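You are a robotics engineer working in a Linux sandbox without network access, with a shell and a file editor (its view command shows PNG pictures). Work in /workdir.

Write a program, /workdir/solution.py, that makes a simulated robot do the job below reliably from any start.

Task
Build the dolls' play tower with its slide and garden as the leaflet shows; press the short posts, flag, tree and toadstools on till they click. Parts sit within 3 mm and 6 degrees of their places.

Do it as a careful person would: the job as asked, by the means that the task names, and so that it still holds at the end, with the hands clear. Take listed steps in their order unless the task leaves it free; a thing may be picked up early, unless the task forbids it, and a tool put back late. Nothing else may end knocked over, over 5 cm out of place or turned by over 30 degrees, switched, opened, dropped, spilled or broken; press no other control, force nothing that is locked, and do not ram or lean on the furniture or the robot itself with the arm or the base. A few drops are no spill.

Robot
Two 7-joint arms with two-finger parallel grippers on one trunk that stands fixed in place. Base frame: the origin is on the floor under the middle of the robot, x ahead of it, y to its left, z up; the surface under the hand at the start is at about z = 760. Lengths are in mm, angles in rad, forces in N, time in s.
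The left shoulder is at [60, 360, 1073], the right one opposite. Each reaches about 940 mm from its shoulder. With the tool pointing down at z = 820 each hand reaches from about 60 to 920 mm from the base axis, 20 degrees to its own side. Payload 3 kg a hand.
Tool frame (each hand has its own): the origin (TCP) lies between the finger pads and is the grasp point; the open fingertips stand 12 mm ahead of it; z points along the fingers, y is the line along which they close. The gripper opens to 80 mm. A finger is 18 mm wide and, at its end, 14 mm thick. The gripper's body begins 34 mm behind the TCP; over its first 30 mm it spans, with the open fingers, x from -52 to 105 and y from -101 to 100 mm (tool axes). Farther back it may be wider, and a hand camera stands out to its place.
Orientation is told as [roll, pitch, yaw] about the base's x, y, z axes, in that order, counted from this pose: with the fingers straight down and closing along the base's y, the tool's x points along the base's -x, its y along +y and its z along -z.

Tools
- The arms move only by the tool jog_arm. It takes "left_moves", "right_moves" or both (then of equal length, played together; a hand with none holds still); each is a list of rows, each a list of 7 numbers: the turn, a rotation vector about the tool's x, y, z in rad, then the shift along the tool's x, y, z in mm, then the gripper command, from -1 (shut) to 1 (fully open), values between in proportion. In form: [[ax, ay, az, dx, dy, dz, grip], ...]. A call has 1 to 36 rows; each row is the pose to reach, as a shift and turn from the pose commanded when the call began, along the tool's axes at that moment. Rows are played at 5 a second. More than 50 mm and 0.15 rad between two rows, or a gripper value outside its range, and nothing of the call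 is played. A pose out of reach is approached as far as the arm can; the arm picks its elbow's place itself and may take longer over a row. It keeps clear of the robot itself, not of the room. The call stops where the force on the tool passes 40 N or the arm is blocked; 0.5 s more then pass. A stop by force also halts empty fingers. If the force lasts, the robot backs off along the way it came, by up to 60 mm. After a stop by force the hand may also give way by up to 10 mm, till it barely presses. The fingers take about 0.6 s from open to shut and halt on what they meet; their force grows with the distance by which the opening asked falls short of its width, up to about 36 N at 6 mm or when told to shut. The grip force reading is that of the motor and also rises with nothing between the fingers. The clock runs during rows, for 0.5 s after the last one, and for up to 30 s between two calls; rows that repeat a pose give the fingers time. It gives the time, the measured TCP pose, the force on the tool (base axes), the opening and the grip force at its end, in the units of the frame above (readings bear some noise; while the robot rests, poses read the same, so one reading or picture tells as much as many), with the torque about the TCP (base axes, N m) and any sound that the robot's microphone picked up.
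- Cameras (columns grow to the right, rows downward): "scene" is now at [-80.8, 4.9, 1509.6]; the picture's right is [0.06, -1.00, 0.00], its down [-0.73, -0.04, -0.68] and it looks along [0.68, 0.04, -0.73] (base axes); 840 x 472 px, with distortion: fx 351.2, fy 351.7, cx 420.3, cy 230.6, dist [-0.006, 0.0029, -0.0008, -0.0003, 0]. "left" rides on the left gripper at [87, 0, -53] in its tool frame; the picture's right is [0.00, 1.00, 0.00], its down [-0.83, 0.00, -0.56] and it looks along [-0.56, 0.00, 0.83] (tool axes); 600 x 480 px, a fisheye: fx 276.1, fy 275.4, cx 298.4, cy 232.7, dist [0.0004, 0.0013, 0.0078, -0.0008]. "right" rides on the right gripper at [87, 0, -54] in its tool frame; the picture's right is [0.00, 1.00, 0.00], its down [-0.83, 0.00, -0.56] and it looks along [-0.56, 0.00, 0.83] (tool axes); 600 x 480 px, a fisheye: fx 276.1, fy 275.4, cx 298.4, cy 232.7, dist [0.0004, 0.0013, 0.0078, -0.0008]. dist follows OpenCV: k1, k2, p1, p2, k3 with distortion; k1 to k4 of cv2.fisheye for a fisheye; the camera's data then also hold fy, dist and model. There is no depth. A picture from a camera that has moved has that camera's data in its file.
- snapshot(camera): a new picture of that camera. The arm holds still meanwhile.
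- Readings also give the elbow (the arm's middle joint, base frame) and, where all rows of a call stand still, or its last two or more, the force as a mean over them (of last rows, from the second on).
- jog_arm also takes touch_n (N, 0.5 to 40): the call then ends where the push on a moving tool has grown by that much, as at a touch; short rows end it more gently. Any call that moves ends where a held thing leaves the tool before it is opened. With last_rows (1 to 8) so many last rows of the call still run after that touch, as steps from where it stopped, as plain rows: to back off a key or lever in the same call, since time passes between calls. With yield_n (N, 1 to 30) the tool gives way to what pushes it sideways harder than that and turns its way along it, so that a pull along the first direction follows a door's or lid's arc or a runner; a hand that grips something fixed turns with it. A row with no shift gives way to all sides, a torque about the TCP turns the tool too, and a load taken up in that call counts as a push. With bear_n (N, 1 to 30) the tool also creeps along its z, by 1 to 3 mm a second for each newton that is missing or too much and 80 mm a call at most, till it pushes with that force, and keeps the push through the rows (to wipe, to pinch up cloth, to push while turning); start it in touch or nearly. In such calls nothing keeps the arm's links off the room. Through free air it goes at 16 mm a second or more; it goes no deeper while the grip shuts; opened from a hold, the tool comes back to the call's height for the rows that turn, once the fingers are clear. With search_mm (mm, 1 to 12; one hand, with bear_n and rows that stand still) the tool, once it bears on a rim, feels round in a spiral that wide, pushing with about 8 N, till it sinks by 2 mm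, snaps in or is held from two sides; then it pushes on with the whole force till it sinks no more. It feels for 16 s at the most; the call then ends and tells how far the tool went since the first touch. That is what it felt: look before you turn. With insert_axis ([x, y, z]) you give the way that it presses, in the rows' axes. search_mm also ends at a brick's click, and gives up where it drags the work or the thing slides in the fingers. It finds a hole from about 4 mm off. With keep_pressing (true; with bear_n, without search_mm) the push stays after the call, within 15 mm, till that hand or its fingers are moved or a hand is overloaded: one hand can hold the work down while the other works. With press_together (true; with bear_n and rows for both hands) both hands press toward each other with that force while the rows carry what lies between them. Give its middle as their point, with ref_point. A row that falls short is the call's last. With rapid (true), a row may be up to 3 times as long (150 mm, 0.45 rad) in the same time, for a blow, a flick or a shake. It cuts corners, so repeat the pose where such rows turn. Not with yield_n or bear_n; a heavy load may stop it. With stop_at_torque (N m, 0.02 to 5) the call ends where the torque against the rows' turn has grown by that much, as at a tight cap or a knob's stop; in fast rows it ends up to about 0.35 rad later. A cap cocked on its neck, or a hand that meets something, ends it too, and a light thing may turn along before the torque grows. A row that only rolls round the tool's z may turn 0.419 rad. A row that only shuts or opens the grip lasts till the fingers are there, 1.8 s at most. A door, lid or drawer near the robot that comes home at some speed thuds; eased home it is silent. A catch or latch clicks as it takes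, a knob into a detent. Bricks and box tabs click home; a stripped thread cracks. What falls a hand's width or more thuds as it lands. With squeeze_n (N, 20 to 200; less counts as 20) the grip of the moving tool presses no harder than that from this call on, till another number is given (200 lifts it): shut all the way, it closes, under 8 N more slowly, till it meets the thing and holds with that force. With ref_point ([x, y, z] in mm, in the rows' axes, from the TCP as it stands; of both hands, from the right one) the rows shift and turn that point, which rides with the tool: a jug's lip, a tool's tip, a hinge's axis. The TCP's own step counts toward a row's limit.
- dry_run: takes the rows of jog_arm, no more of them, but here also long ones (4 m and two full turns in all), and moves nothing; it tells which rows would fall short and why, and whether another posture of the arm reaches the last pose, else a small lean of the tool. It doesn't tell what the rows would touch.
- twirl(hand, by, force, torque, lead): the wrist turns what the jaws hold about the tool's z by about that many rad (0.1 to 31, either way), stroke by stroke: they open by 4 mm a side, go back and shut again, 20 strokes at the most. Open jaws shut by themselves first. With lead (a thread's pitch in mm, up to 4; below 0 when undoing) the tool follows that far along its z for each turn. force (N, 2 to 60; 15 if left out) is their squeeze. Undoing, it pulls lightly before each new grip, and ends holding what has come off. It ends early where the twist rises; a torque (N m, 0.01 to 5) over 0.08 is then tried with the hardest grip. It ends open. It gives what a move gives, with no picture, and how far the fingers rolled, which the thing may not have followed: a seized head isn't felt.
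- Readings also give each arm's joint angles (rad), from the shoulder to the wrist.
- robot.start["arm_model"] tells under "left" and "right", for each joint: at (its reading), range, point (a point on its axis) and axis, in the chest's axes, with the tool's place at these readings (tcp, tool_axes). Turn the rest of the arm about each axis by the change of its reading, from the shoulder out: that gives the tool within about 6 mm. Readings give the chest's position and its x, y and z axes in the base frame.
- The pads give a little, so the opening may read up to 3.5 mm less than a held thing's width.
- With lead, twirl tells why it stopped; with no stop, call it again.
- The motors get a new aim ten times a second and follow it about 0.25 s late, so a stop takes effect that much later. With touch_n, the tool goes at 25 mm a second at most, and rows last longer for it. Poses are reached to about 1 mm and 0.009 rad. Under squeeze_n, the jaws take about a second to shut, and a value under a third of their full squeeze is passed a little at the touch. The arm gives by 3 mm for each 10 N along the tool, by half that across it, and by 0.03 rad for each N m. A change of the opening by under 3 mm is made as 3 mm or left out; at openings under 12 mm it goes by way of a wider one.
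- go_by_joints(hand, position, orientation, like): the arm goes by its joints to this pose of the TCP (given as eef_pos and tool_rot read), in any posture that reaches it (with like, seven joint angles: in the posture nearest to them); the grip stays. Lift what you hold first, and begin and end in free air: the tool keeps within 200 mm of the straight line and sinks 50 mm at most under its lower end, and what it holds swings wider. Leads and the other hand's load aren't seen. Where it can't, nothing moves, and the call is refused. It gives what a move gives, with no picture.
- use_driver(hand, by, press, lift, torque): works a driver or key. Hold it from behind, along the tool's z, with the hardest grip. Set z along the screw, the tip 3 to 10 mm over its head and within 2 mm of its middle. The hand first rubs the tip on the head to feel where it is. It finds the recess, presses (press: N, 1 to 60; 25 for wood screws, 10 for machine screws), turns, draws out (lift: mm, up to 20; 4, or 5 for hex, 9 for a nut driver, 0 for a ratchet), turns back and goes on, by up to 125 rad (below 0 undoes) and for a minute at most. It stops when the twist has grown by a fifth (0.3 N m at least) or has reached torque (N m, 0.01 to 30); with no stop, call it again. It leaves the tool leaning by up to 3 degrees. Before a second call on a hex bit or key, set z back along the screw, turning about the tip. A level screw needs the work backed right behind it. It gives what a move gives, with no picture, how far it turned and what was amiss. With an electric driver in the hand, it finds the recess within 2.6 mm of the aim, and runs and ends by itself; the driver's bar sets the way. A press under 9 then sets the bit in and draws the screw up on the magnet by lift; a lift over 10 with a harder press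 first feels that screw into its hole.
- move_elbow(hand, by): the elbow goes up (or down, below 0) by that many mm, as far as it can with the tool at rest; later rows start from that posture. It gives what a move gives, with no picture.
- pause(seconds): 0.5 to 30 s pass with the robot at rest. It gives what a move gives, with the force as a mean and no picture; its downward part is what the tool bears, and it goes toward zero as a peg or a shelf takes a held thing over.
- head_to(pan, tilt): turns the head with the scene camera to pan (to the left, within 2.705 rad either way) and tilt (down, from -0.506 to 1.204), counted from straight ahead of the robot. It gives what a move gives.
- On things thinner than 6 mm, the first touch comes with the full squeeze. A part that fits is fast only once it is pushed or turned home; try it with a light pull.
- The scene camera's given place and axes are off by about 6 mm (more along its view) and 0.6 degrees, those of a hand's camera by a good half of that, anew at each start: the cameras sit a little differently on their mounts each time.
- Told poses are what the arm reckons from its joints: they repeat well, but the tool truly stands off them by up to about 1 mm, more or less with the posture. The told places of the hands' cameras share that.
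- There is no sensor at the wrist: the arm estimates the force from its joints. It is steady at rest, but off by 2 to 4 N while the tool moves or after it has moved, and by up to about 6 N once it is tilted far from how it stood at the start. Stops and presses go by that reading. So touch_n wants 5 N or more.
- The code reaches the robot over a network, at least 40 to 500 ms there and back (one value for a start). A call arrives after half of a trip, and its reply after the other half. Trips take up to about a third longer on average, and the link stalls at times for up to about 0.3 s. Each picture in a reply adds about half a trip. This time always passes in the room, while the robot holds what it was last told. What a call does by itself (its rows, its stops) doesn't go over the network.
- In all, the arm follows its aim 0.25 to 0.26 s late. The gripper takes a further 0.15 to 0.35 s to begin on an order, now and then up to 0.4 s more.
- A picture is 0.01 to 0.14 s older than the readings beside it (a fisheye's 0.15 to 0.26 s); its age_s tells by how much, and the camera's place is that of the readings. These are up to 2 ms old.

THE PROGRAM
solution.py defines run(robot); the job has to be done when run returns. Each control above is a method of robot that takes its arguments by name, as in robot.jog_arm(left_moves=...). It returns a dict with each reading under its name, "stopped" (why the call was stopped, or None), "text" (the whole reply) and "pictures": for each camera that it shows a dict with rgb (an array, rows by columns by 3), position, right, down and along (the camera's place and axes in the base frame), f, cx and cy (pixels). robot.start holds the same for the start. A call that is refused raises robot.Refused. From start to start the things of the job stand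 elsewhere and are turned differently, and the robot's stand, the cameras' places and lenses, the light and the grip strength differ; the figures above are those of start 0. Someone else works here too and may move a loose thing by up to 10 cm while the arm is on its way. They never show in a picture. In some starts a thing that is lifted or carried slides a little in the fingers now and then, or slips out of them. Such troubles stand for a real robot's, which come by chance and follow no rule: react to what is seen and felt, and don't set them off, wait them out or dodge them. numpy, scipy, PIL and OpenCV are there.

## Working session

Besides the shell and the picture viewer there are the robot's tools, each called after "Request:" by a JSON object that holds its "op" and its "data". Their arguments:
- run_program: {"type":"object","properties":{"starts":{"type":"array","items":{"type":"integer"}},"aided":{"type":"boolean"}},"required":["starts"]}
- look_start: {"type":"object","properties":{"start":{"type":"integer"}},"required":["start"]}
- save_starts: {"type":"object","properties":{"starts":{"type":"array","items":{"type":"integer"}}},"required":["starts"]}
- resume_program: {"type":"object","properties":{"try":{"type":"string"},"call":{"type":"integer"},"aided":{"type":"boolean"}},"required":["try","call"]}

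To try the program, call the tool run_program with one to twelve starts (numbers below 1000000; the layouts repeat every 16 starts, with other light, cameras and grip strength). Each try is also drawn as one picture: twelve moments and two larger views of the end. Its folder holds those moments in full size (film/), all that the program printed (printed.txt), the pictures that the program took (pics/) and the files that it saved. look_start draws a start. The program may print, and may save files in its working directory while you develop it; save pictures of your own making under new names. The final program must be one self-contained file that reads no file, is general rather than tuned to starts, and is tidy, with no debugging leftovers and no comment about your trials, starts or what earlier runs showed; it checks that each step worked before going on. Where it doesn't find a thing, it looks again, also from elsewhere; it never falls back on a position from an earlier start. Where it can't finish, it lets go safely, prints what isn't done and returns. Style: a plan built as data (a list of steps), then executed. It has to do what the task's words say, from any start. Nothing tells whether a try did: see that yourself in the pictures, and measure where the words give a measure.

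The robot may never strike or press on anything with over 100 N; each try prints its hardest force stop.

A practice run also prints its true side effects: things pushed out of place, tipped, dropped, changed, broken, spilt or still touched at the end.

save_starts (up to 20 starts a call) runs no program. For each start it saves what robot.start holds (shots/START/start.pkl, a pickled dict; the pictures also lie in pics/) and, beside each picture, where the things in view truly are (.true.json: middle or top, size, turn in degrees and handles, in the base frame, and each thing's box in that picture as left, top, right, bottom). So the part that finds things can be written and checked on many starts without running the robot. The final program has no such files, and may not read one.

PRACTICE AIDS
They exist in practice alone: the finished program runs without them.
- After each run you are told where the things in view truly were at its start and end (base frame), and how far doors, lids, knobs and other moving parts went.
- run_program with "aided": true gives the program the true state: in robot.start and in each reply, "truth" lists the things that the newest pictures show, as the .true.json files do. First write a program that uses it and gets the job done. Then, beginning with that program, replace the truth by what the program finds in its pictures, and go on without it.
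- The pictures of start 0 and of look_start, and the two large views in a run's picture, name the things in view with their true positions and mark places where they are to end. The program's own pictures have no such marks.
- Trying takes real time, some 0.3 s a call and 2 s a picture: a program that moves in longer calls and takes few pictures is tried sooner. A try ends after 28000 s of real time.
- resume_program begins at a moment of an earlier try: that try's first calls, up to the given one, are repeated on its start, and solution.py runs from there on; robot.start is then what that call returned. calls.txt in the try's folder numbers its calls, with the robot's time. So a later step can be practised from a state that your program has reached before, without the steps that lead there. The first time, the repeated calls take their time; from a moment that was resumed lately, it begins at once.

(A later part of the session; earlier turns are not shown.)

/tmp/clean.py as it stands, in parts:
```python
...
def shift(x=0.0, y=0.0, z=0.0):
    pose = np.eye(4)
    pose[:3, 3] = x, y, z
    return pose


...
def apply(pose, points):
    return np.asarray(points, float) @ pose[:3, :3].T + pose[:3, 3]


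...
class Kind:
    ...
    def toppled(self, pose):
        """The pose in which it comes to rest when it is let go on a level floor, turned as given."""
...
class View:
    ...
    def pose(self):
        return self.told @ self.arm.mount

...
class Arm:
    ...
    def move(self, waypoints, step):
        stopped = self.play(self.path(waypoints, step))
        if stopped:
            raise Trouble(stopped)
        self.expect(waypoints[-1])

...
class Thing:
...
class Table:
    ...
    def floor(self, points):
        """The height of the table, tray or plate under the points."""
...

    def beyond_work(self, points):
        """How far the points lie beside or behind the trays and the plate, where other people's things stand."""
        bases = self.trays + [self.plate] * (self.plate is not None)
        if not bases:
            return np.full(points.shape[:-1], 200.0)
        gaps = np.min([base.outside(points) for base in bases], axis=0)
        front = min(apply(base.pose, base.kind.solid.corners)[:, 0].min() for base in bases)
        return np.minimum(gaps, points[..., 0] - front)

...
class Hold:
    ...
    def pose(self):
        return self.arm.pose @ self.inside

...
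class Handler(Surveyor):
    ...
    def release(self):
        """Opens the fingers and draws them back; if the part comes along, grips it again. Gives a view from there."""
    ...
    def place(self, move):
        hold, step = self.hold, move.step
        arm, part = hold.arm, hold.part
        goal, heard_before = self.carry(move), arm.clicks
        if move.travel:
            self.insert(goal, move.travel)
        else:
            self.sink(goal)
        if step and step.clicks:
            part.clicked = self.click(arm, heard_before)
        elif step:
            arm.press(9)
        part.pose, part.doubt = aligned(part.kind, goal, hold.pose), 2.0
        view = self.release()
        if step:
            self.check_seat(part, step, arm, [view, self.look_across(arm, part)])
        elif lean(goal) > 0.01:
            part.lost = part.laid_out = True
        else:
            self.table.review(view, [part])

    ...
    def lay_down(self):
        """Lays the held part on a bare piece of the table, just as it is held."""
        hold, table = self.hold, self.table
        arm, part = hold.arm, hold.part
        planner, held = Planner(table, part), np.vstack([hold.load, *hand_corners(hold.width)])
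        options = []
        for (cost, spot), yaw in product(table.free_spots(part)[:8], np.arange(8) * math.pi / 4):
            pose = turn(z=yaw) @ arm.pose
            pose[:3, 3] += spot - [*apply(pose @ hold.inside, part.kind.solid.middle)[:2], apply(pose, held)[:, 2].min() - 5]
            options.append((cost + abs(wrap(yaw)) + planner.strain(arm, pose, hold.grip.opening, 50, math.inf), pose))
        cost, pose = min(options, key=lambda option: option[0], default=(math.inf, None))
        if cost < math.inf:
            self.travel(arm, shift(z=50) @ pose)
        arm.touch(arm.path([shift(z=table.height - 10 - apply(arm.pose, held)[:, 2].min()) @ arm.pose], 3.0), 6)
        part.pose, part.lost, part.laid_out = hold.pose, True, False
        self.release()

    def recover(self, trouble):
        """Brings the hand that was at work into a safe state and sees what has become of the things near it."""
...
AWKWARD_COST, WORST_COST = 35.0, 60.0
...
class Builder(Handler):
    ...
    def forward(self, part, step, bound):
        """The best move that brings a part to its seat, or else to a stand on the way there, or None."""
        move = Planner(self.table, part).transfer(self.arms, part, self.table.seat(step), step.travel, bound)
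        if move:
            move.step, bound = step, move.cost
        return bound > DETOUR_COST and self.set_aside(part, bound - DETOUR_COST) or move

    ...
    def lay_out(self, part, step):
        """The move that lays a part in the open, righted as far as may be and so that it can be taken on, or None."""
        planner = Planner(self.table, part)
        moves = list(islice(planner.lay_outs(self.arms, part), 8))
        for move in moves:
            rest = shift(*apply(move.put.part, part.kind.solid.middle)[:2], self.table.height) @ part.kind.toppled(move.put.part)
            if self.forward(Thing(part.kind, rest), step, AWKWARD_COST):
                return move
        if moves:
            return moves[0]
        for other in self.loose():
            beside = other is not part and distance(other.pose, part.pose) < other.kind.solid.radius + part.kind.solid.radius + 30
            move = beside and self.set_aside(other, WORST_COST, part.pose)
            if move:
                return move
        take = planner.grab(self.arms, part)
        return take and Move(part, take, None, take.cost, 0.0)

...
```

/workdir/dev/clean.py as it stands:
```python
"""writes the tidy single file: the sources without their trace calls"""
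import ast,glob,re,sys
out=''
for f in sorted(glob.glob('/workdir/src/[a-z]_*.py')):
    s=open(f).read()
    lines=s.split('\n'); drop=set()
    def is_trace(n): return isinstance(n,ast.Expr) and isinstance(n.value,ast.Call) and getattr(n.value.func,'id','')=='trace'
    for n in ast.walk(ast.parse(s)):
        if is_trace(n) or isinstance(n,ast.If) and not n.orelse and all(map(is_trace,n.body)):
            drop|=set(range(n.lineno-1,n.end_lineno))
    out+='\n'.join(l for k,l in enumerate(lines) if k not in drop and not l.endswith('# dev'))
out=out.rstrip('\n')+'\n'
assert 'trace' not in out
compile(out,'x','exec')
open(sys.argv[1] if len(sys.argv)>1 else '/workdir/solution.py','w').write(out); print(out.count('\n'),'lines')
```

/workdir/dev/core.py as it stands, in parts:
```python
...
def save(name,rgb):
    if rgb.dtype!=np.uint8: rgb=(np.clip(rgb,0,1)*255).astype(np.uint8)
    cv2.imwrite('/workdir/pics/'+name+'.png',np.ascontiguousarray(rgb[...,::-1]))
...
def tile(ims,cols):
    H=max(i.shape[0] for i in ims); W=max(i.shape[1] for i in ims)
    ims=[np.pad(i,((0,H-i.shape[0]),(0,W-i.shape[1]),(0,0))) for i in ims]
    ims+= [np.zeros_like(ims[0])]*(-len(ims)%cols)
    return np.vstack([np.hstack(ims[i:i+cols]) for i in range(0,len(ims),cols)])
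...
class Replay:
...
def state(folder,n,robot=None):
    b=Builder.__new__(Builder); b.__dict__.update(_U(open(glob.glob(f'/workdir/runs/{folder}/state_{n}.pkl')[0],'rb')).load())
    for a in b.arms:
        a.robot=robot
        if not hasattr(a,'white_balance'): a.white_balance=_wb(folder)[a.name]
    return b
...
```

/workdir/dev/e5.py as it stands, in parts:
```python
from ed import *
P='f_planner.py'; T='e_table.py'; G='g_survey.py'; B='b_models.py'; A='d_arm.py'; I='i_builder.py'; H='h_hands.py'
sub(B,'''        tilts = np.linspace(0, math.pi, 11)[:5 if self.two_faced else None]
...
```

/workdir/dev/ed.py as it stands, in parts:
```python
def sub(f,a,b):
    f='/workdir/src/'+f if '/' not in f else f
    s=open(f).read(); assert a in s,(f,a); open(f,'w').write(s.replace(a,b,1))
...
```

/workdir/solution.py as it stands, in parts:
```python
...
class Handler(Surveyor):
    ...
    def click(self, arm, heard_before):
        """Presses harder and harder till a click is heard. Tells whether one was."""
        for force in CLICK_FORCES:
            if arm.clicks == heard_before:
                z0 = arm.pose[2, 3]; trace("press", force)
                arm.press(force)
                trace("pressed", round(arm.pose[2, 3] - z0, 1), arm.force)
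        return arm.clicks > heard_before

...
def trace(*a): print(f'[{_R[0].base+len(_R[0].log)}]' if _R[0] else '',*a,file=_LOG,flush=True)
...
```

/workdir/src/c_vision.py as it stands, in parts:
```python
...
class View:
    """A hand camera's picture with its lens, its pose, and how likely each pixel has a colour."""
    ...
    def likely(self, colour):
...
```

Request:
{"op": "resume_program", "data": {"try": "021_start43", "call": 543}}

```text
start 43: the program ran to its end; ended at 1808 s after 183 calls; force stops 0; side effects: none; picture: runs/024_start43/film.png
truly, at the start (base frame, mm): tower lawn plate middle [525.0, -73.0, 770.0], turned -8.0 degrees; toy sandpit middle [711.0, -347.0, 773.0], turned -93.0 degrees; tall post middle [550.0, 254.0, 808.0], turned -90.0 degrees; tall post middle [550.0, 210.0, 808.0], turned -90.0 degrees; tall post middle [550.0, 166.0, 808.0], turned -90.0 degrees; tall post middle [550.0, 122.0, 808.0], turned -90.0 degrees; tower deck middle [638.0, 218.0, 776.0], turned -90.0 degrees; slide chute middle [803.0, -307.0, 804.0], turned -93.0 degrees; toy ladder middle [715.0, -257.0, 804.0], turned 87.0 degrees; toy railing middle [638.0, 124.0, 787.0], turned 0.0 degrees; toy railing middle [776.0, 124.0, 787.0], turned 0.0 degrees; tower roof middle [776.0, 216.0, 794.0], turned -90.0 degrees; short post middle [505.0, 254.0, 804.0], turned -90.0 degrees; short post middle [505.0, 210.0, 804.0], turned -90.0 degrees; short post middle [505.0, 166.0, 804.0], turned -90.0 degrees; short post middle [505.0, 122.0, 804.0], turned -90.0 degrees
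truly, at the end (base frame, mm): tower lawn plate middle [524.0, -78.0, 770.0], turned -8.0 degrees; toy sandpit middle [489.0, -51.0, 777.0], turned 173.0 degrees; tall post middle [535.0, -17.0, 878.0], turned 170.0 degrees; tall post middle [455.0, -6.0, 878.0], turned -82.0 degrees; tall post middle [444.0, -85.0, 878.0], turned -98.0 degrees; tall post middle [523.0, -96.0, 878.0], turned -83.0 degrees; tower deck middle [490.0, -51.0, 829.0], turned 82.0 degrees; slide chute middle [590.0, -64.0, 808.0], turned -8.0 degrees; toy ladder middle [427.0, -42.0, 808.0], turned 172.0 degrees; toy railing middle [484.0, -93.0, 847.0], turned 172.0 degrees; toy railing middle [495.0, -8.0, 847.0], turned -8.0 degrees; tower roof middle [489.0, -51.0, 944.0], turned -98.0 degrees; short post middle [524.0, -96.0, 809.0], turned 158.0 degrees; short post middle [455.0, -6.0, 809.0], turned -84.0 degrees; short post middle [444.0, -85.0, 809.0], turned -7.0 degrees; toy flag middle [496.0, -52.0, 985.0], turned -7.0 degrees
truly, parts that move: surface spray bottle trigger turns from 0 (shut) to 20 (open) degrees: -0 at the start, -0 to -0 on the way, -0 at the end
toadstool 2: the part has slid, so that the hand has no room
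toadstool 2: not where it was: toadstool
The play tower is built.
calls 183 real s 674 cpu s 68
```

```bash
cd /workdir; cut -c1-220 runs/024_start43/trace.txt | head -120; echo '{}' > dev/cfg.json
```

```text
[551] plate [0.16 0.45 0.29] [-0.03  0.02 -0.05] 0.89 1899
[551] placed railing 1 [1.24 0.45 1.52] [-0.13  0.15 -0.11] 0.93 0.99 284 plate [523.63 -76.01 760.  ]
[551] placed railing 2 [0. 0. 0.] [0. 0. 0.] 0.0 0.0 0 plate [523.63 -76.01 760.  ]
[551] placed slide [-0.47  2.02 -0.82] [-0.27 -0.48  0.25] 0.77 0.84 324 plate [523.63 -76.01 760.  ]
[551] placed ladder [ 1.05 -0.01  0.05] [0.52 0.73 0.36] 0.74 0.98 410 plate [523.63 -76.01 760.  ]
[551] placed trunk [0.08 0.12 0.9 ] [ 0.23 -0.11  0.04] 0.91 0.95 260 plate [523.63 -76.01 760.  ]
[551] placed flag [-1.1  -0.21  0.07] [ 0.12 -0.36  2.74] 0.69 0.98 256 plate [523.63 -76.01 760.  ]
[551] state toadstool 1
[560] elbow right 43 [ 191. -529. 1320.] [  93. -395. 1396.] 0.2 [-1.29  0.75  1.87  2.55 -1.01  0.94 -2.26] [-2.02  0.27  2.57  2.62 -0.32  0.6  -2.73]
[561] locate toadstool [ 438. -105.  786.] | 203 [ 433. -122.  776.] 67 0.87 0.96 | 202 [ 433. -122.  777.] 67 0.87 0.95 | 185 [ 433. -122.  776.] 68 0.87 0.94
[561] == toadstool None right 32 None None 1.9
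[565] part [ 1.04  0.61  0.21  0.    0.   -0.  ] 0.64 0.69 135
[569] elbow right 33 [ 293. -441. 1288.] [ 284. -434. 1299.] 0.7 [-0.65  0.73  1.16  2.63  0.87 -0.26 -1.91] [-0.6   0.63  0.91  2.71 -0.12 -0.23 -1.04]
[574] released 0.08 0.32 10 0.00 0.00 0
[577] elbow left 38 [ -69.  205. 1330.] [  51.  288. 1391.] 1.2 [-0.46 -0.64  1.49  2.63  0.95  0.83  0.72] [-0.07 -0.17  1.04  2.7   0.29  0.55  1.18]
[584] locate toadstool [313.  95. 777.] | 287 [294.  88. 777.] 100 0.91 0.95 | 286 [294.  88. 777.] 100 0.91 0.95 | 284 [294.  88. 777.] 100 0.91 0.95
[584] == toadstool toadstool 1 right 24 24 (0, 0, 18) 3.8
[590] part [ 1.88  0.72  0.31 -0.    0.   -0.  ] 0.73 0.79 205
[595] hold [-0.1 -0.1 -0.6] [ 0.  -0.1 -0. ] 0.53 0.56 73 [ 0.6 -0.  -1.7] [ 0.   3.8 -0. ] 0.75 0.77 105 SLID
[595] plate [0.14 0.2  0.25] [-0.03  0.01 -0.02] 0.72 647
[595] off [ -2.45 -14.63  57.8 ] 3.8
[597] hold [ 0.  -0.2  0. ] [ 0. -0.  0.] 0.86 0.93 114 
[597] plate [-0.16 -0.39  0.69] [-0.07  0.04 -0.03] 0.7 1182
[597] off [ 0.29  0.23 23.57] 0.1
[599] hold [-0.  -0.2  0. ] [-0. -0. -0.] 0.85 0.91 117 
[599] plate [-0.13  0.1   0.77] [-0.08  0.01  0.04] 0.7 1178
[599] off [ 0.51  0.39 13.35] 0.1
[601] lined [-0.06  0.22 13.56] 0.0
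[602] sunk [-0.37  0.07  6.16] [-2.5 -0.7  1.4]
[604] sunk [-0.31 -0.08  4.87] [-2.7  0.7  0.6]
[605] heard snap
[605] search 2 [-1.32  0.87 -2.14] stopped in row 2 (right hand): it sank and bears again, or is held from two sides; the commanded pose is now the measured one
[606] sunk [-1.31  0.92 -2.13] [-1.6  0.7  1.6]
[609] released 0.64 0.66 102 0.04 0.05 7
[611] plate [0.05 0.31 1.35] [-0.09  0.13 -0.12] 0.78 1129
[611] placed toadstool 1 [-0.71 -0.47 -0.23] [-0.09  0.   -0.05] 0.67 0.78 175 plate [523.92 -74.8  760.  ]
[611] state toadstool 2
[611] == toadstool None right 52 32 (0, 0, 18) 9.6
[615] part [-0.65  0.4   0.18  0.   -0.    0.03] 0.91 0.98 226
[620] hold [-0.1 -0.4  0.5] [ 0.1 -0.   0. ] 0.50 0.52 49 
[620] off [ 1.23  0.64 50.66] 0.4
[622] hold [-0.2 -0.1  0.4] [0. 0. 0.] 0.30 0.42 30 
[622] off [-0.48  0.81 14.21] 0.4
[624] hold [-0.2 -0.2  0.4] [-0.  0. -0.] 0.27 0.43 26 [0.4 0.2 1.5] [  0.3 -11.4   0.2] 0.56 0.59 53 SLID
[624] off [3.08 3.31 3.66] 11.1
[625] sunk [ 2.44  1.76 -0.06] [-1.7 -1.8  0.9]
[628] released 0.46 0.78 43 0.00 0.00 0
[629] elbow right 36 [ 288. -322. 1304.] [ 244. -282. 1331.] 1.2 [-0.16  0.64  1.09  2.5  -2.1   0.58  1.9 ] [ 0.08  0.47  0.87  2.46 -2.12  0.41  2.05]
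[631] elbow right 46 [-102. -528. 1301.] [ -57. -330. 1377.] 0.4 [ 0.55 -0.96 -0.81  2.54 -0.64  1.42  0.58] [-0.33 -0.63 -0.12  2.59 -0.08  1.18  0.07]
[633] elbow left 68 [-152.  146. 1199.] [  64.  299. 1394.] 0.8 [-0.51 -1.18  1.51  2.59  1.3   1.27  0.54] [ 0.14 -0.14  0.81  2.7   0.19  0.54  1.26]
[640] still there toadstool
[640] == toadstool toadstool 2 right 9 24 (0, 0, 18) 2.0
[646] unsure toadstool 0.41 0.84 167 6
[646] part [-1.08 -0.17  0.05  0.    0.   -0.02] 0.49 0.92 136
[651] hold [-0.3  0.1 -1.1] [ 0. -0.  0.] 0.20 0.63 21 [ 0.3 -0.  -4.1] [-0.   0.3  0. ] 0.45 0.80 55 SLID
[651] plate [0.04 0.2  0.52] [-0.03  0.01 -0.01] 0.68 648
[651] off [ -1.19 -14.45  55.38] 0.3
[653] hold [ 0.2 -0.1 -0. ] [-0.   0.1  0. ] 0.56 0.80 70 
[653] plate [ 0.02 -0.11  0.7 ] [-0.05 -0.01  0.05] 0.65 1170
[653] off [-0.15 -0.37 22.74] 0.4
[655] hold [ 0.1 -0.   0.1] [-0.  0.  0.] 0.48 0.82 47 [-0.3  0.2  3.4] [ -0.3 -13.6  -0.2] 0.69 0.95 100 SLID
[655] plate [-1.31 -1.18  0.8 ] [-0.07  0.03  0.12] 0.68 1083
[655] off [-0.44  4.58 17.03] 13.9
[655] TROUBLE the part has slid, so that the hand has no room
[657] => None 10.3
[659] hold [ 0.8 -0.2  0.9] [0.  0.1 0. ] 0.22 0.55 31 [ 0.6 -0.2 -2.4] [-0.  15.9 -0. ] 0.47 0.71 58 SLID
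[659] off [-2.82 -3.52 46.77] 15.7
[661] hold [ 0.  -0.   0.1] [-0.  0. -0.] 0.47 0.74 55 
[661] off [ 0.16 -0.02 15.22] 0.3
[663] hold [ 0.  -0.   0.1] [-0.  0. -0.] 0.45 0.75 55 
[663] off [ 0.29 -0.84  3.64] 0.3
[664] sunk [ 0.15 -1.22 -1.51] [-2.1 -1.3  1.8]
[667] released 0.19 0.40 28 0.00 0.00 0
[667] moved toadstool [7.87 7.53 0.55] 0.0 0.66 8
[667] TROUBLE not where it was: toadstool
[669] == toadstool toadstool 2 right 24 24 (0, 0, 18) 2.0
[673] part [-0.28 -0.27  0.15 -0.    0.   -0.  ] 0.69 0.71 200
[678] hold [-0.  -0.4 -1.3] [ 0.   0.1 -0. ] 0.81 0.87 112 
[678] plate [0.08 0.2  0.49] [-0.04  0.02 -0.04] 0.68 642
[678] off [ -2.61 -14.22  58.64] 0.2
[680] hold [-0.1 -0.3 -1.1] [-0.  0. -0.] 0.70 0.94 95 
[680] plate [ 0.63 -0.42  0.78] [-0.06  0.04  0.08] 0.67 1197
[680] off [-0.1   1.01 23.27] 0.5
[682] hold [-0.1 -0.1 -1.2] [-0.   0.1 -0. ] 0.65 0.96 91 
[682] plate [-0.98 -0.44  0.71] [-0.06 -0.01 -0.07] 0.65 1025
[682] off [-0.07 -0.2  13.81] 0.1
[682] lined [-0.07 -0.2  13.81] 0.1
[683] sunk [ 0.15 -1.95  6.64] [-1.5 -1.1  1.1]
[685] sunk [-0.05 -1.75  6.24] [-1.1 -0.8  0.8]
[686] search 2 [-0.76 -2.79  0.14] stopped in row 2 (right hand): it sank and bears again, or is held from two sides; the commanded pose is now the measured one
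[687] sunk [-0.75 -2.75  0.24] [-1.  -0.8  1.8]
[687] press 18
[688] heard snap
[688] pressed -1.4 [-0.3 -1.   0.9]
[691] released 0.71 0.82 116 0.00 0.00 0
[693] plate [0.27 0.31 1.3 ] [-0.07  0.1  -0.37] 0.71 995
[693] placed toadstool 2 [-0.4  -0.35  0.15] [ 0.13 -0.04  0.07] 0.76 0.82 193 plate [523.65 -76.65 760.  ]
[693] state crown
[693] == crown crown right 0 0 (0, 0, 24) 0.0
[697] part [-0.06 -0.04  0.07  0.    0.    0.03] 0.78 0.85 387
[702] hold [-0.7 -0.  -1. ] [ 0.   0.1 -0.1] 0.73 0.89 227 
[702] plate [-0.03 -0.01 -0.15] [-0.02  0.03 -0.  ] 0.95 491
[702] host [0.49 0.13 0.06] [-0.    0.01 -0.01] 0.98 144
[702] off [-0.33  0.12 57.31] 0.3
[704] hold [-0.8 -0.  -0.9] [-0.   0.1 -0.1] 0.75 0.86 233 
[704] plate [ 0.06  0.02 -0.01] [-0.01  0.05 -0.  ] 0.96 1033
[704] host [0.71 0.11 0.14] [ 0.01  0.01 -0.  ] 0.95 293
[704] off [-0.5  -0.44 23.49] 0.1
[706] hold [-0.8 -0.  -0.9] [-0.   0.1 -0.1] 0.76 0.88 239 
[706] plate [-0.1   0.06  0.04] [-0.01  0.05 -0.01] 0.95 1089
[706] host [0.68 0.02 0.09] [ 0.02 -0.01 -0.01] 0.95 298
[706] off [-0.37  0.41 12.75] 0.2
[707] lined [ 0.01 -0.17 12.32] 0.2
[708] sunk [0.15 0.02 7.52] [-1.6 -0.1 -0.5]
[711] heard snap
[711] sunk [-0.68 -0.46  0.42] [-1.4 -0.3 -2.7]
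[714] released 0.86 0.91 243 0.00 0.18 0
[716] plate [0.04 0.8  0.24] [-0.04  0.07 -0.51] 0.84 1022
[716] placed crown [ 0.4  -0.21  0.51] [ 0.12  0.2  -0.12] 0.64 0.92 329 plate [523.42 -76.85 760.  ]
[724] plate [-0.41 -0.22  0.08] [-0.01  0.    0.4 ] 0.89 1850
```

View /workdir/runs/024_start43/film.png

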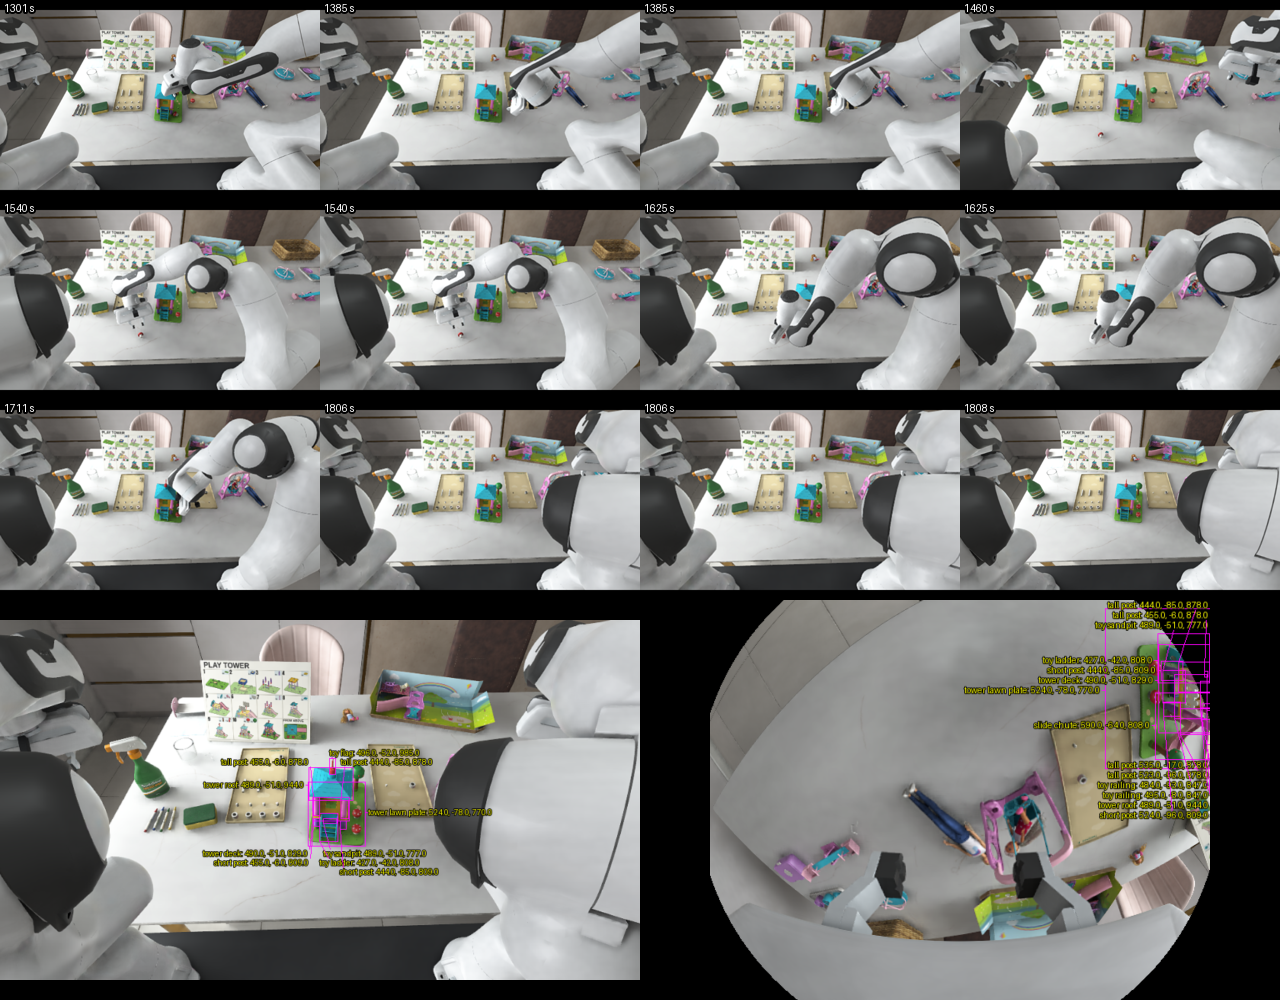

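```bash
cd /workdir; cat dev/core.py | head -120; cat dev/pics.py; grep -h -A3 "== toadstool" runs/021_start{39,40,45,48,44}/trace.txt | grep -E "hold|==" | head -40; ls runs/024_start43 | head -20
```

```text
import glob,pickle,sys,os,json,time
for _f in sorted(glob.glob('/workdir/src/[a-y]_*.py')):
    exec(compile(open(_f).read(),_f,'exec'))
class FakeRobot:
    class Refused(Exception): pass
    def __init__(s,start): s.start=start
def save(name,rgb):
    if rgb.dtype!=np.uint8: rgb=(np.clip(rgb,0,1)*255).astype(np.uint8)
    cv2.imwrite('/workdir/pics/'+name+'.png',np.ascontiguousarray(rgb[...,::-1]))
def overlay(view,items,k=4,pad=14,size=None,flip=True,whole=False):
    """items: (shape, pose in camera frame)"""
    px=np.vstack([view.pixels(apply(T,s.outline(inverse(T)[:3,3],2000)[0])) for s,T in items]+[np.zeros((0,2))])
    px=px[(np.abs(px)<2000).all(1)]
    if whole or not len(px): lo=np.zeros(2);hi=view.size
    else: lo=np.maximum(px.min(0)-pad,0).astype(int); hi=np.minimum(px.max(0)+pad,view.size).astype(int)
    if size:
        k=min(size[0]/(hi-lo)[0],size[1]/(hi-lo)[1]); c=(lo+hi)/2; W,H=size
    else:
        c=(lo+hi)/2; W,H=((hi-lo)*k).astype(int)
    M=np.array([[k,0,W/2-k*c[0]],[0,k,H/2-k*c[1]]])
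    if flip: M=np.array([[-k,0,W/2+k*c[0]],[0,-k,H/2+k*c[1]]])
    im=(np.clip(cv2.warpAffine(view.rgb,M,(int(W),int(H)),flags=cv2.INTER_CUBIC),0,1)*255).astype(np.uint8)
    for u in px@M[:,:2].T+M[:,2]:
        cv2.circle(im,(int(round(u[0]*16)),int(round(u[1]*16))),14 if k>1.6 else 6,(255,255,0),-1,cv2.LINE_AA,4)
    return im
def ortho(view,cam,o,ex,ey,w,h,res=5,step=10,grid=True):
    u=(np.arange(int(w*res))+.5)/res-w/2; v=h/2-(np.arange(int(h*res))+.5)/res
    P=np.asarray(o,float)+u[None,:,None]*np.asarray(ex,float)+v[:,None,None]*np.asarray(ey,float)
    im=(np.clip(cv2.remap(view.rgb,view.pixels(apply(inverse(cam),P)).astype(np.float32),None,cv2.INTER_CUBIC),0,1)*255).astype(np.uint8)
    if grid:
      for k in range(-60,61):
        x=int(round((k*step+w/2)*res-.5)); y=int(round((h/2-k*step)*res-.5))
        if 0<=x<im.shape[1]:
            im[::4,x]=(255,255,255) if k else (0,0,255); cv2.putText(im,str(k*step),(x+2,12),0,.4,(0,0,0),1)
        if 0<=y<im.shape[0]:
            im[y,::4]=(255,255,255) if k else (0,0,255); cv2.putText(im,str(k*step),(2,y-2),0,.4,(0,0,0),1)
    return im
def tile(ims,cols):
    H=max(i.shape[0] for i in ims); W=max(i.shape[1] for i in ims)
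    ims=[np.pad(i,((0,H-i.shape[0]),(0,W-i.shape[1]),(0,0))) for i in ims]
    ims+= [np.zeros_like(ims[0])]*(-len(ims)%cols)
    return np.vstack([np.hstack(ims[i:i+cols]) for i in range(0,len(ims),cols)])
def truth(s):
    T={}
    for c in ['scene','left','right']:
        for t in json.load(open(f'/workdir/shots/{s}/pics/000_{c}.true.json'))['things']:
            T[(t['name'],tuple(t['centre']))]=t
    o={}
    for t in T.values(): o.setdefault(t['name'],[]).append(t)
    return o
np.set_printoptions(precision=2,suppress=True,linewidth=160)
class Replay:
    class Refused(Exception): pass
    class End(BaseException): pass
    def __init__(s,folder,stop=None):
        f=glob.glob(f'/workdir/runs/{folder}/rec.pkl')[0]
        s.start,s.log=pickle.load(open(f,'rb')); s.n=0; s.stop=stop
    def __getattr__(s,name):
        def call(**kw):
            if s.n>=len(s.log) or s.n==s.stop: raise s.End()
            nm,k,rep=s.log[s.n]; s.n+=1
            if nm!=name: print('replay diverged at',s.n,nm,name); raise s.End()
            if isinstance(rep,tuple): raise s.Refused(rep[1])
            rep=dict(rep)
            if rep.get('pictures'): rep['pictures']={c:{**p,'rgb':cv2.imdecode(p['rgb'],1)} for c,p in rep['pictures'].items()}
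            return rep
        return call
class _U(pickle.Unpickler):
    def persistent_load(s,p):
        K={k.name:k for k in [k for k,_ in KIT]+[TRAY,PLATE]}
        return {'kind':lambda n:K[n],'step':lambda n:[x for x in PLAN if x.name==n][0],'robot':lambda n:None,'cls':lambda n:globals()[n]}[p[0]](p[1])
@cache
def _wb(folder): return {a:white_balance(p) for a,p in Replay(folder).start['pictures'].items()}
def state(folder,n,robot=None):
    b=Builder.__new__(Builder); b.__dict__.update(_U(open(glob.glob(f'/workdir/runs/{folder}/state_{n}.pkl')[0],'rb')).load())
    for a in b.arms:
        a.robot=robot
        if not hasattr(a,'white_balance'): a.white_balance=_wb(folder)[a.name]
    return b
def trace(*a): print(*a)
def tilt_of(g): return round(math.degrees(math.atan2(g.tool[2,0],-g.tool[2,2])))
def replay(folder,n,stop,show=None):
    """runs the builder on recorded replies from state n up to call stop; gives builder and the views with snapshots of hold/table"""
    R=Replay(folder); base=0
    if R.start.get('clock',1)>0.5: base=min(int(f.split('state_')[1][:-4]) for f in glob.glob(f'/workdir/runs/{folder}/state_*.pkl'))
    R.n=n-base; R.stop=stop-base; b=state(folder,n,R); seen={}; _l=Arm.look; _p=Arm.play; last=[None]
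    def note():
        if last[0]:
            k,v=last[0]; seen[k]=(v,[(t.kind,t.pose.copy()) for t in b.table.things]); last[0]=None
    def look(self):
        note(); v=_l(self); last[0]=(R.n+base,v); return v
    def play(self,*a,**k):
        note(); return _p(self,*a,**k)
    Arm.look=look; Arm.play=play
    try:
        for st in b.open_steps(): b.carry_out(st)
    except R.End: pass
    except Trouble as e: print('Trouble',e)
    finally: note(); Arm.look=_l; Arm.play=_p
    return b,seen
def shown(seen,k,names,size=(420,420),also=(),pad=25):
    v,things=seen[k]; cam=inverse(v.pose)
    c=[(np.linalg.norm(p[:3,3]-v.tool[:3,3]),kd,p) for kd,p in things if kd.name in names]
    _,kd,p=min(c,key=lambda x:x[0])
    return overlay(v,[(kd.looks[0][0],cam@p)]+[(sh,cam@things[-1][1]) for sh in also],size=size,pad=pad)
def views_of(folder,calls,n=None):
    """the recorded views at these calls, with the builder of the last state before the first"""
    ns=sorted(int(f.split('state_')[1][:-4]) for f in glob.glob(f'/workdir/runs/{folder}/state_*.pkl'))
    b=state(folder,n or max([k for k in ns if k<=calls[0]] or ns[:1])); R=Replay(folder); base=ns[0] if R.start.get('clock',1)>0.5 else 0; out=[]
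    for c in calls:
        while R.log[c-1-base][0]!='snapshot': c+=1
        nm,k,rep=R.log[c-1-base]; arm=[a for a in b.arms if a.name==k['camera']][0]; p=rep['pictures'][arm.name]
        w=next((r[arm.name+'_width'] for _,_,r in R.log[c-1-base::-1] if arm.name+'_width' in r),80.)
        v=View({**p,'rgb':cv2.imdecode(p['rgb'],1)},arm); v.tool=v.told@inverse(arm.camera); v.hand=hand_in_view(w); out.append(v)
    return b,out
def both(v,kind,pose,size=(330,330),pad=30):
    import copy
    it=[(kind.looks[0][0],inverse(v.pose)@pose)]; w=copy.copy(v); w.rgb=np.repeat(v.likely(kind.colour)[...,None],3,2)*.7
    return [overlay(v,it,size=size,pad=pad),overlay(w,it,size=size,pad=pad)]
class _P(pickle.Pickler):
from core import *
# pics.py FOLDER cols scale call…  : recorded pictures, turned upright
f=sys.argv[1]; cols=int(sys.argv[2]); k=float(sys.argv[3]); b,vs=views_of(f,[int(c) for c in sys.argv[4:]]); ims=[]
for c,v in zip(sys.argv[4:],vs):
    im=cv2.resize((np.clip(v.rgb[:420,60:540],0,1)*255).astype(np.uint8)[::-1,::-1],None,fx=k,fy=k,interpolation=cv2.INTER_AREA if k<1 else cv2.INTER_CUBIC); cv2.putText(im,c,(4,16),0,.6,(255,0,0),2); ims.append(im)
save('v',tile(ims,cols))
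[513] == toadstool toadstool 1 left 24 24 (0, 0, 18) 4.5
[524] hold [ 0.1 -0.1  0.1] [ 0. -0. -0.] 0.88 0.94 127 
[542] == toadstool toadstool 2 left 24 24 (0, 0, 18) 3.6
[551] hold [0.2 0.1 0.3] [-0.1 -0.  -0. ] 0.92 1.00 130 
[490] == toadstool toadstool 1 left 24 24 (0, 0, 18) 3.5
[499] hold [0.1 0.1 0.4] [ 0.1 -0.1 -0. ] 0.79 0.96 113 
[513] == toadstool toadstool 2 left 24 24 (0, 0, 18) 3.0
[522] hold [-0.  -0.3  0.7] [-0.  -0.2 -0. ] 0.88 1.00 124 
[470] == toadstool toadstool 1 left 24 24 (0, 0, 18) 6.6
[495] == toadstool toadstool 2 left 24 24 (0, 0, 18) 5.2
[504] hold [-0.1 -0.1 -0.2] [-0.  -0.1 -0. ] 0.96 1.00 133 
[499] == toadstool toadstool 1 right 24 24 (0, 0, 18) 2.9
[509] hold [ 0.3  0.  -0.2] [-0.1  0.2 -0. ] 0.73 0.92 104 
[527] == toadstool toadstool 2 right 24 24 (0, 0, 18) 2.3
[536] hold [ 0.2  0.  -0.6] [ 0.   0.2 -0. ] 0.75 0.91 111 
[570] == toadstool toadstool 1 right 24 24 (0, 0, 18) 3.2
[579] hold [-0.1  0.  -0.9] [-0.1  0.1  0. ] 0.65 0.94 93 
[598] == toadstool toadstool 2 right 24 24 (0, 0, 18) 2.4
[607] hold [ 0.1  0.1 -0.6] [0.  0.1 0. ] 0.58 0.80 84 
calls.txt
film
film.png
pics
printed.txt
rec.pkl
solution.py
state_551.pkl
state_611.pkl
state_693.pkl
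trace.txt
```

```bash
cd /workdir/dev; cat > t80.py <<'E'
from core import *
f='024_start43'
R=Replay(f); print(len(R.log), R.start.get('clock'))
base=543
b=state(f,611); ims=[]
for c in [620,622,624,651,653,655,659,661]:
    nm,k,rep=R.log[c-1-base]; arm=[a for a in b.arms if a.name==k['camera']][0]; p=rep['pictures'][arm.name]
    v=View({**p,'rgb':cv2.imdecode(p['rgb'],1)},arm)
    im=(np.clip(v.rgb[220:370,220:380],0,1)*255).astype(np.uint8)[::-1,::-1]
    lk=(np.repeat(v.likely('red')[220:370,220:380,None],3,2)*255).astype(np.uint8)[::-1,::-1]
    ims.append(np.vstack([cv2.resize(i,None,fx=2,fy=2,interpolation=cv2.INTER_CUBIC) for i in (im,lk)]))
save('v',tile(ims,4))
E
python t80.py
```

```text
183 1302.5
```

View /workdir/pics/v.png

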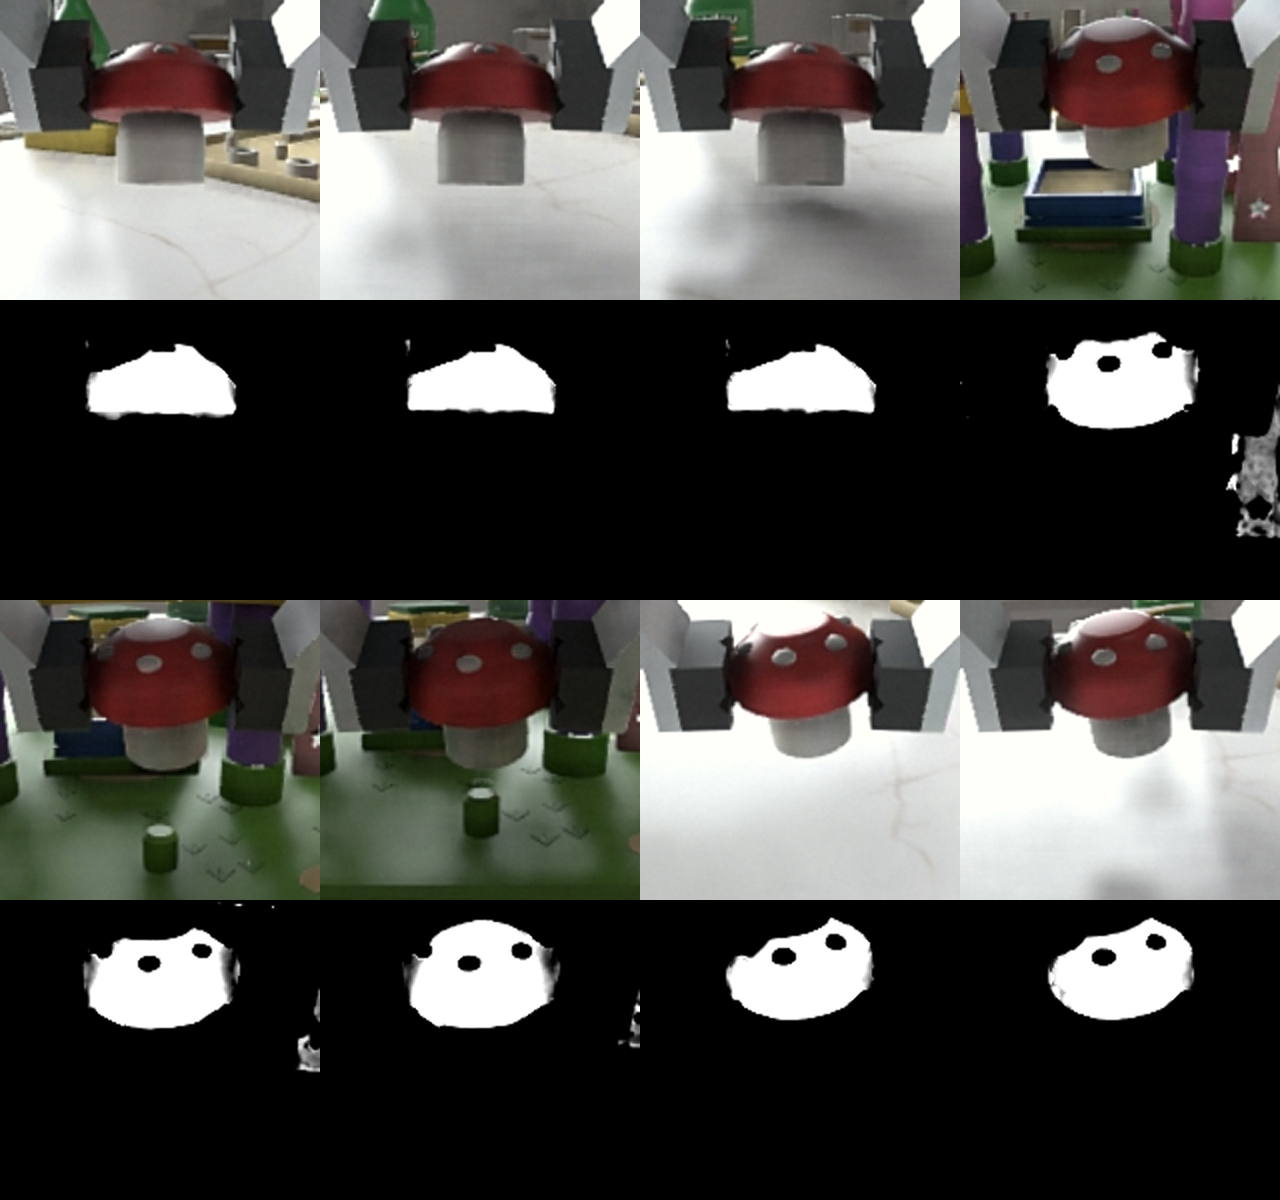

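```bash
cd /workdir/dev; cat ed.py; cat > e1.py <<'E'
from ed import *
sub('e_table','''    def beyond_work(self, points):''','''    def settled(self, kind, pose):
        """The pose in which a kind comes to rest when it is let go at this one."""
        middle = apply(pose, kind.solid.middle)
        return shift(*middle[:2], self.floor(middle[None])[0]) @ kind.toppled(pose)

    def beyond_work(self, points):''')
sub('h_hands','''            part.lost = part.laid_out = True
''','''            part.pose, part.lost, part.laid_out = self.table.settled(part.kind, part.pose), True, True
''')
sub('h_hands','''        part.pose, part.lost, part.laid_out = hold.pose, True, False
        self.release()
''','''        part.pose, part.lost, part.laid_out = hold.pose, True, False
        self.release()
        part.pose = table.settled(part.kind, part.pose)
''')
sub('i_builder','''            rest = shift(*apply(move.put.part, part.kind.solid.middle)[:2], self.table.height) @ part.kind.toppled(move.put.part)
            if self.forward(Thing(part.kind, rest), step, AWKWARD_COST):''','''            if self.forward(Thing(part.kind, self.table.settled(part.kind, move.put.part)), step, AWKWARD_COST):''')
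sub('h_hands','''                z0 = arm.pose[2, 3]; trace("press", force)
''','''                z0 = arm.pose[2, 3]  # dev
''')
sub('h_hands','''trace("pressed", round''','''trace("pressed", force, round''')
E
python e1.py; cd ..; python dev/clean.py; grep -n "dev\b" solution.py | head; awk 'length>140' solution.py | wc -l
```

```text
def sub(f,a,b):
    f='/workdir/src/'+f if '/' not in f else f
    s=open(f).read(); assert a in s,(f,a); open(f,'w').write(s.replace(a,b,1))
def span(f,a,b,new):
    f='/workdir/src/'+f
    s=open(f).read(); i=s.index(a); j=s.index(b,i) if b else len(s); open(f,'w').write(s[:i]+new+s[j:])
2474 lines
0
Traceback (most recent call last):
  File "/workdir/dev/e1.py", line 2, in <module>
    sub('e_table','''    def beyond_work(self, points):''','''    def settled(self, kind, pose):
    ~~~^^^^^^^^^^^^^^^^^^^^^^^^^^^^^^^^^^^^^^^^^^^^^^^^^^^^^^^^^^^^^^^^^^^^^^^^^^^^^^^^^^^^^^^^^
            """The pose in which a kind comes to rest when it is let go at this one."""
            ^^^^^^^^^^^^^^^^^^^^^^^^^^^^^^^^^^^^^^^^^^^^^^^^^^^^^^^^^^^^^^^^^^^^^^^^^^^
    ...<2 lines>...
    
    
        def beyond_work(self, points):''')
        ^^^^^^^^^^^^^^^^^^^^^^^^^^^^^^^^^^
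  File "/workdir/dev/ed.py", line 3, in sub
    s=open(f).read(); assert a in s,(f,a); open(f,'w').write(s.replace(a,b,1))
      ~~~~^^^
FileNotFoundError: [Errno 2] No such file or directory: '/workdir/src/e_table'
```

```bash
cd /workdir/dev; sed -i "s/sub('\([a-z_]*\)'/sub('\1.py'/" e1.py; python e1.py; cd ..; python dev/clean.py; grep -n "dev\b" solution.py | head; grep -n "settled" solution.py
```

```text
2479 lines
1118:    def settled(self, kind, pose):
2180:            part.pose, part.lost, part.laid_out = self.table.settled(part.kind, part.pose), True, True
2249:        part.pose = table.settled(part.kind, part.pose)
2342:            if self.forward(Thing(part.kind, self.table.settled(part.kind, move.put.part)), step, AWKWARD_COST):
```

Request:
{"op": "run_program", "data": {"starts": [62,63]}}

```text
start 62: the program ran to its end; ended at 1323 s after 548 calls; force stops 0; side effects: none; picture: runs/025_start62/film.png
truly, at the start (base frame, mm): tower lawn plate middle [672.0, 34.0, 770.0], turned -88.0 degrees; toy sandpit middle [805.0, -252.0, 773.0], turned -90.0 degrees; tall post middle [650.0, 354.0, 808.0], turned -90.0 degrees; tall post middle [650.0, 310.0, 808.0], turned -90.0 degrees; tall post middle [650.0, 266.0, 808.0], turned -90.0 degrees; tall post middle [650.0, 222.0, 808.0], turned -90.0 degrees; tower deck middle [738.0, 318.0, 776.0], turned -90.0 degrees; slide chute middle [895.0, -208.0, 804.0], turned -90.0 degrees; toy ladder middle [805.0, -162.0, 804.0], turned 90.0 degrees; toy railing middle [738.0, 224.0, 787.0], turned 0.0 degrees; toy railing middle [876.0, 224.0, 787.0], turned 0.0 degrees; tower roof middle [876.0, 316.0, 794.0], turned -90.0 degrees; short post middle [605.0, 354.0, 804.0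], turned -90.0 degrees; short post middle [605.0, 310.0, 804.0], turned -90.0 degrees; short post middle [605.0, 266.0, 804.0], turned -90.0 degrees; short post middle [605.0, 222.0, 804.0], turned -90.0 degrees
truly, at the end (base frame, mm): tower lawn plate middle [666.0, 30.0, 770.0], turned -86.0 degrees; toy sandpit middle [686.0, 69.0, 777.0], turned -87.0 degrees; tall post middle [728.0, 32.0, 878.0], turned -146.0 degrees; tall post middle [648.0, 27.0, 878.0], turned -162.0 degrees; tall post middle [723.0, 112.0, 878.0], turned -71.0 degrees; tall post middle [643.0, 107.0, 878.0], turned -71.0 degrees; tower deck middle [685.0, 69.0, 829.0], turned 94.0 degrees; slide chute middle [692.0, -32.0, 808.0], turned -86.0 degrees; toy ladder middle [681.0, 132.0, 808.0], turned 94.0 degrees; toy railing middle [642.0, 66.0, 847.0], turned -86.0 degrees; toy railing middle [728.0, 71.0, 847.0], turned -87.0 degrees; tower roof middle [685.0, 70.0, 944.0], turned -86.0 degrees; short post middle [723.0, 112.0, 809.0], turned -87.0 degrees; short post middle [728.0, 32.0, 809.0], turned -58.0 degrees; short post middle [648.0, 27.0, 809.0], turned -146.0 degrees; short post middle [643.0, 107.0, 809.0], turned -161.0 degrees
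The play tower is built.

start 63: the program ran to its end; ended at 1313 s after 601 calls; force stops 0; side effects: none; picture: runs/025_start63/film.png
truly, at the start (base frame, mm): tower lawn plate middle [623.0, -64.0, 770.0], turned -93.0 degrees; toy sandpit middle [770.0, -355.0, 773.0], turned -89.0 degrees; tall post middle [600.0, 254.0, 808.0], turned -90.0 degrees; tall post middle [600.0, 210.0, 808.0], turned -90.0 degrees; tall post middle [600.0, 166.0, 808.0], turned -90.0 degrees; tall post middle [600.0, 122.0, 808.0], turned -90.0 degrees; tower deck middle [688.0, 218.0, 776.0], turned -90.0 degrees; slide chute middle [859.0, -310.0, 804.0], turned -89.0 degrees; toy ladder middle [769.0, -265.0, 804.0], turned 91.0 degrees; toy railing middle [688.0, 124.0, 787.0], turned 0.0 degrees; toy railing middle [826.0, 124.0, 787.0], turned 0.0 degrees; tower roof middle [826.0, 216.0, 794.0], turned -90.0 degrees; short post middle [555.0, 254.0, 804.0], turned -90.0 degrees; short post middle [555.0, 210.0, 804.0], turned -90.0 degrees; short post middle [555.0, 166.0, 804.0], turned -90.0 degrees; short post middle [555.0, 122.0, 804.0], turned -90.0 degrees
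truly, at the end (base frame, mm): tower lawn plate middle [622.0, -68.0, 770.0], turned -91.0 degrees; toy sandpit middle [644.0, -31.0, 777.0], turned 89.0 degrees; tall post middle [684.0, -71.0, 878.0], turned -121.0 degrees; tall post middle [604.0, -69.0, 878.0], turned -166.0 degrees; tall post middle [686.0, 9.0, 878.0], turned -76.0 degrees; tall post middle [606.0, 11.0, 878.0], turned -106.0 degrees; tower deck middle [645.0, -31.0, 829.0], turned 88.0 degrees; slide chute middle [643.0, -132.0, 808.0], turned -91.0 degrees; toy ladder middle [646.0, 32.0, 808.0], turned 88.0 degrees; toy railing middle [688.0, -32.0, 847.0], turned 88.0 degrees; toy railing middle [602.0, -30.0, 847.0], turned 89.0 degrees; tower roof middle [645.0, -30.0, 944.0], turned -91.0 degrees; short post middle [604.0, -69.0, 809.0], turned -75.0 degrees; short post middle [686.0, 9.0, 809.0], turned -151.0 degrees; short post middle [606.0, 11.0, 809.0], turned -106.0 degrees; toy flag middle [645.0, -37.0, 985.0], turned -90.0 degrees
sandpit: not where it was: ladder
The play tower is built.
```

```bash
cd /workdir; ls runs | tail -4; cat runs/025_start62/printed.txt runs/025_start63/printed.txt; cp solution.py old/clean_025.py; tail -5 runs/025_start62/calls.txt; grep -c snap runs/025_start62/calls.txt
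```

```text
023_start43
024_start43
025_start62
025_start63
The play tower is built.
sandpit: not where it was: ladder
The play tower is built.
544 1306.2 s snapshot
545 1311.3 s jog_arm
546 1311.7 s snapshot
547 1320.8 s jog_arm
548 1323.3 s jog_arm
178
```

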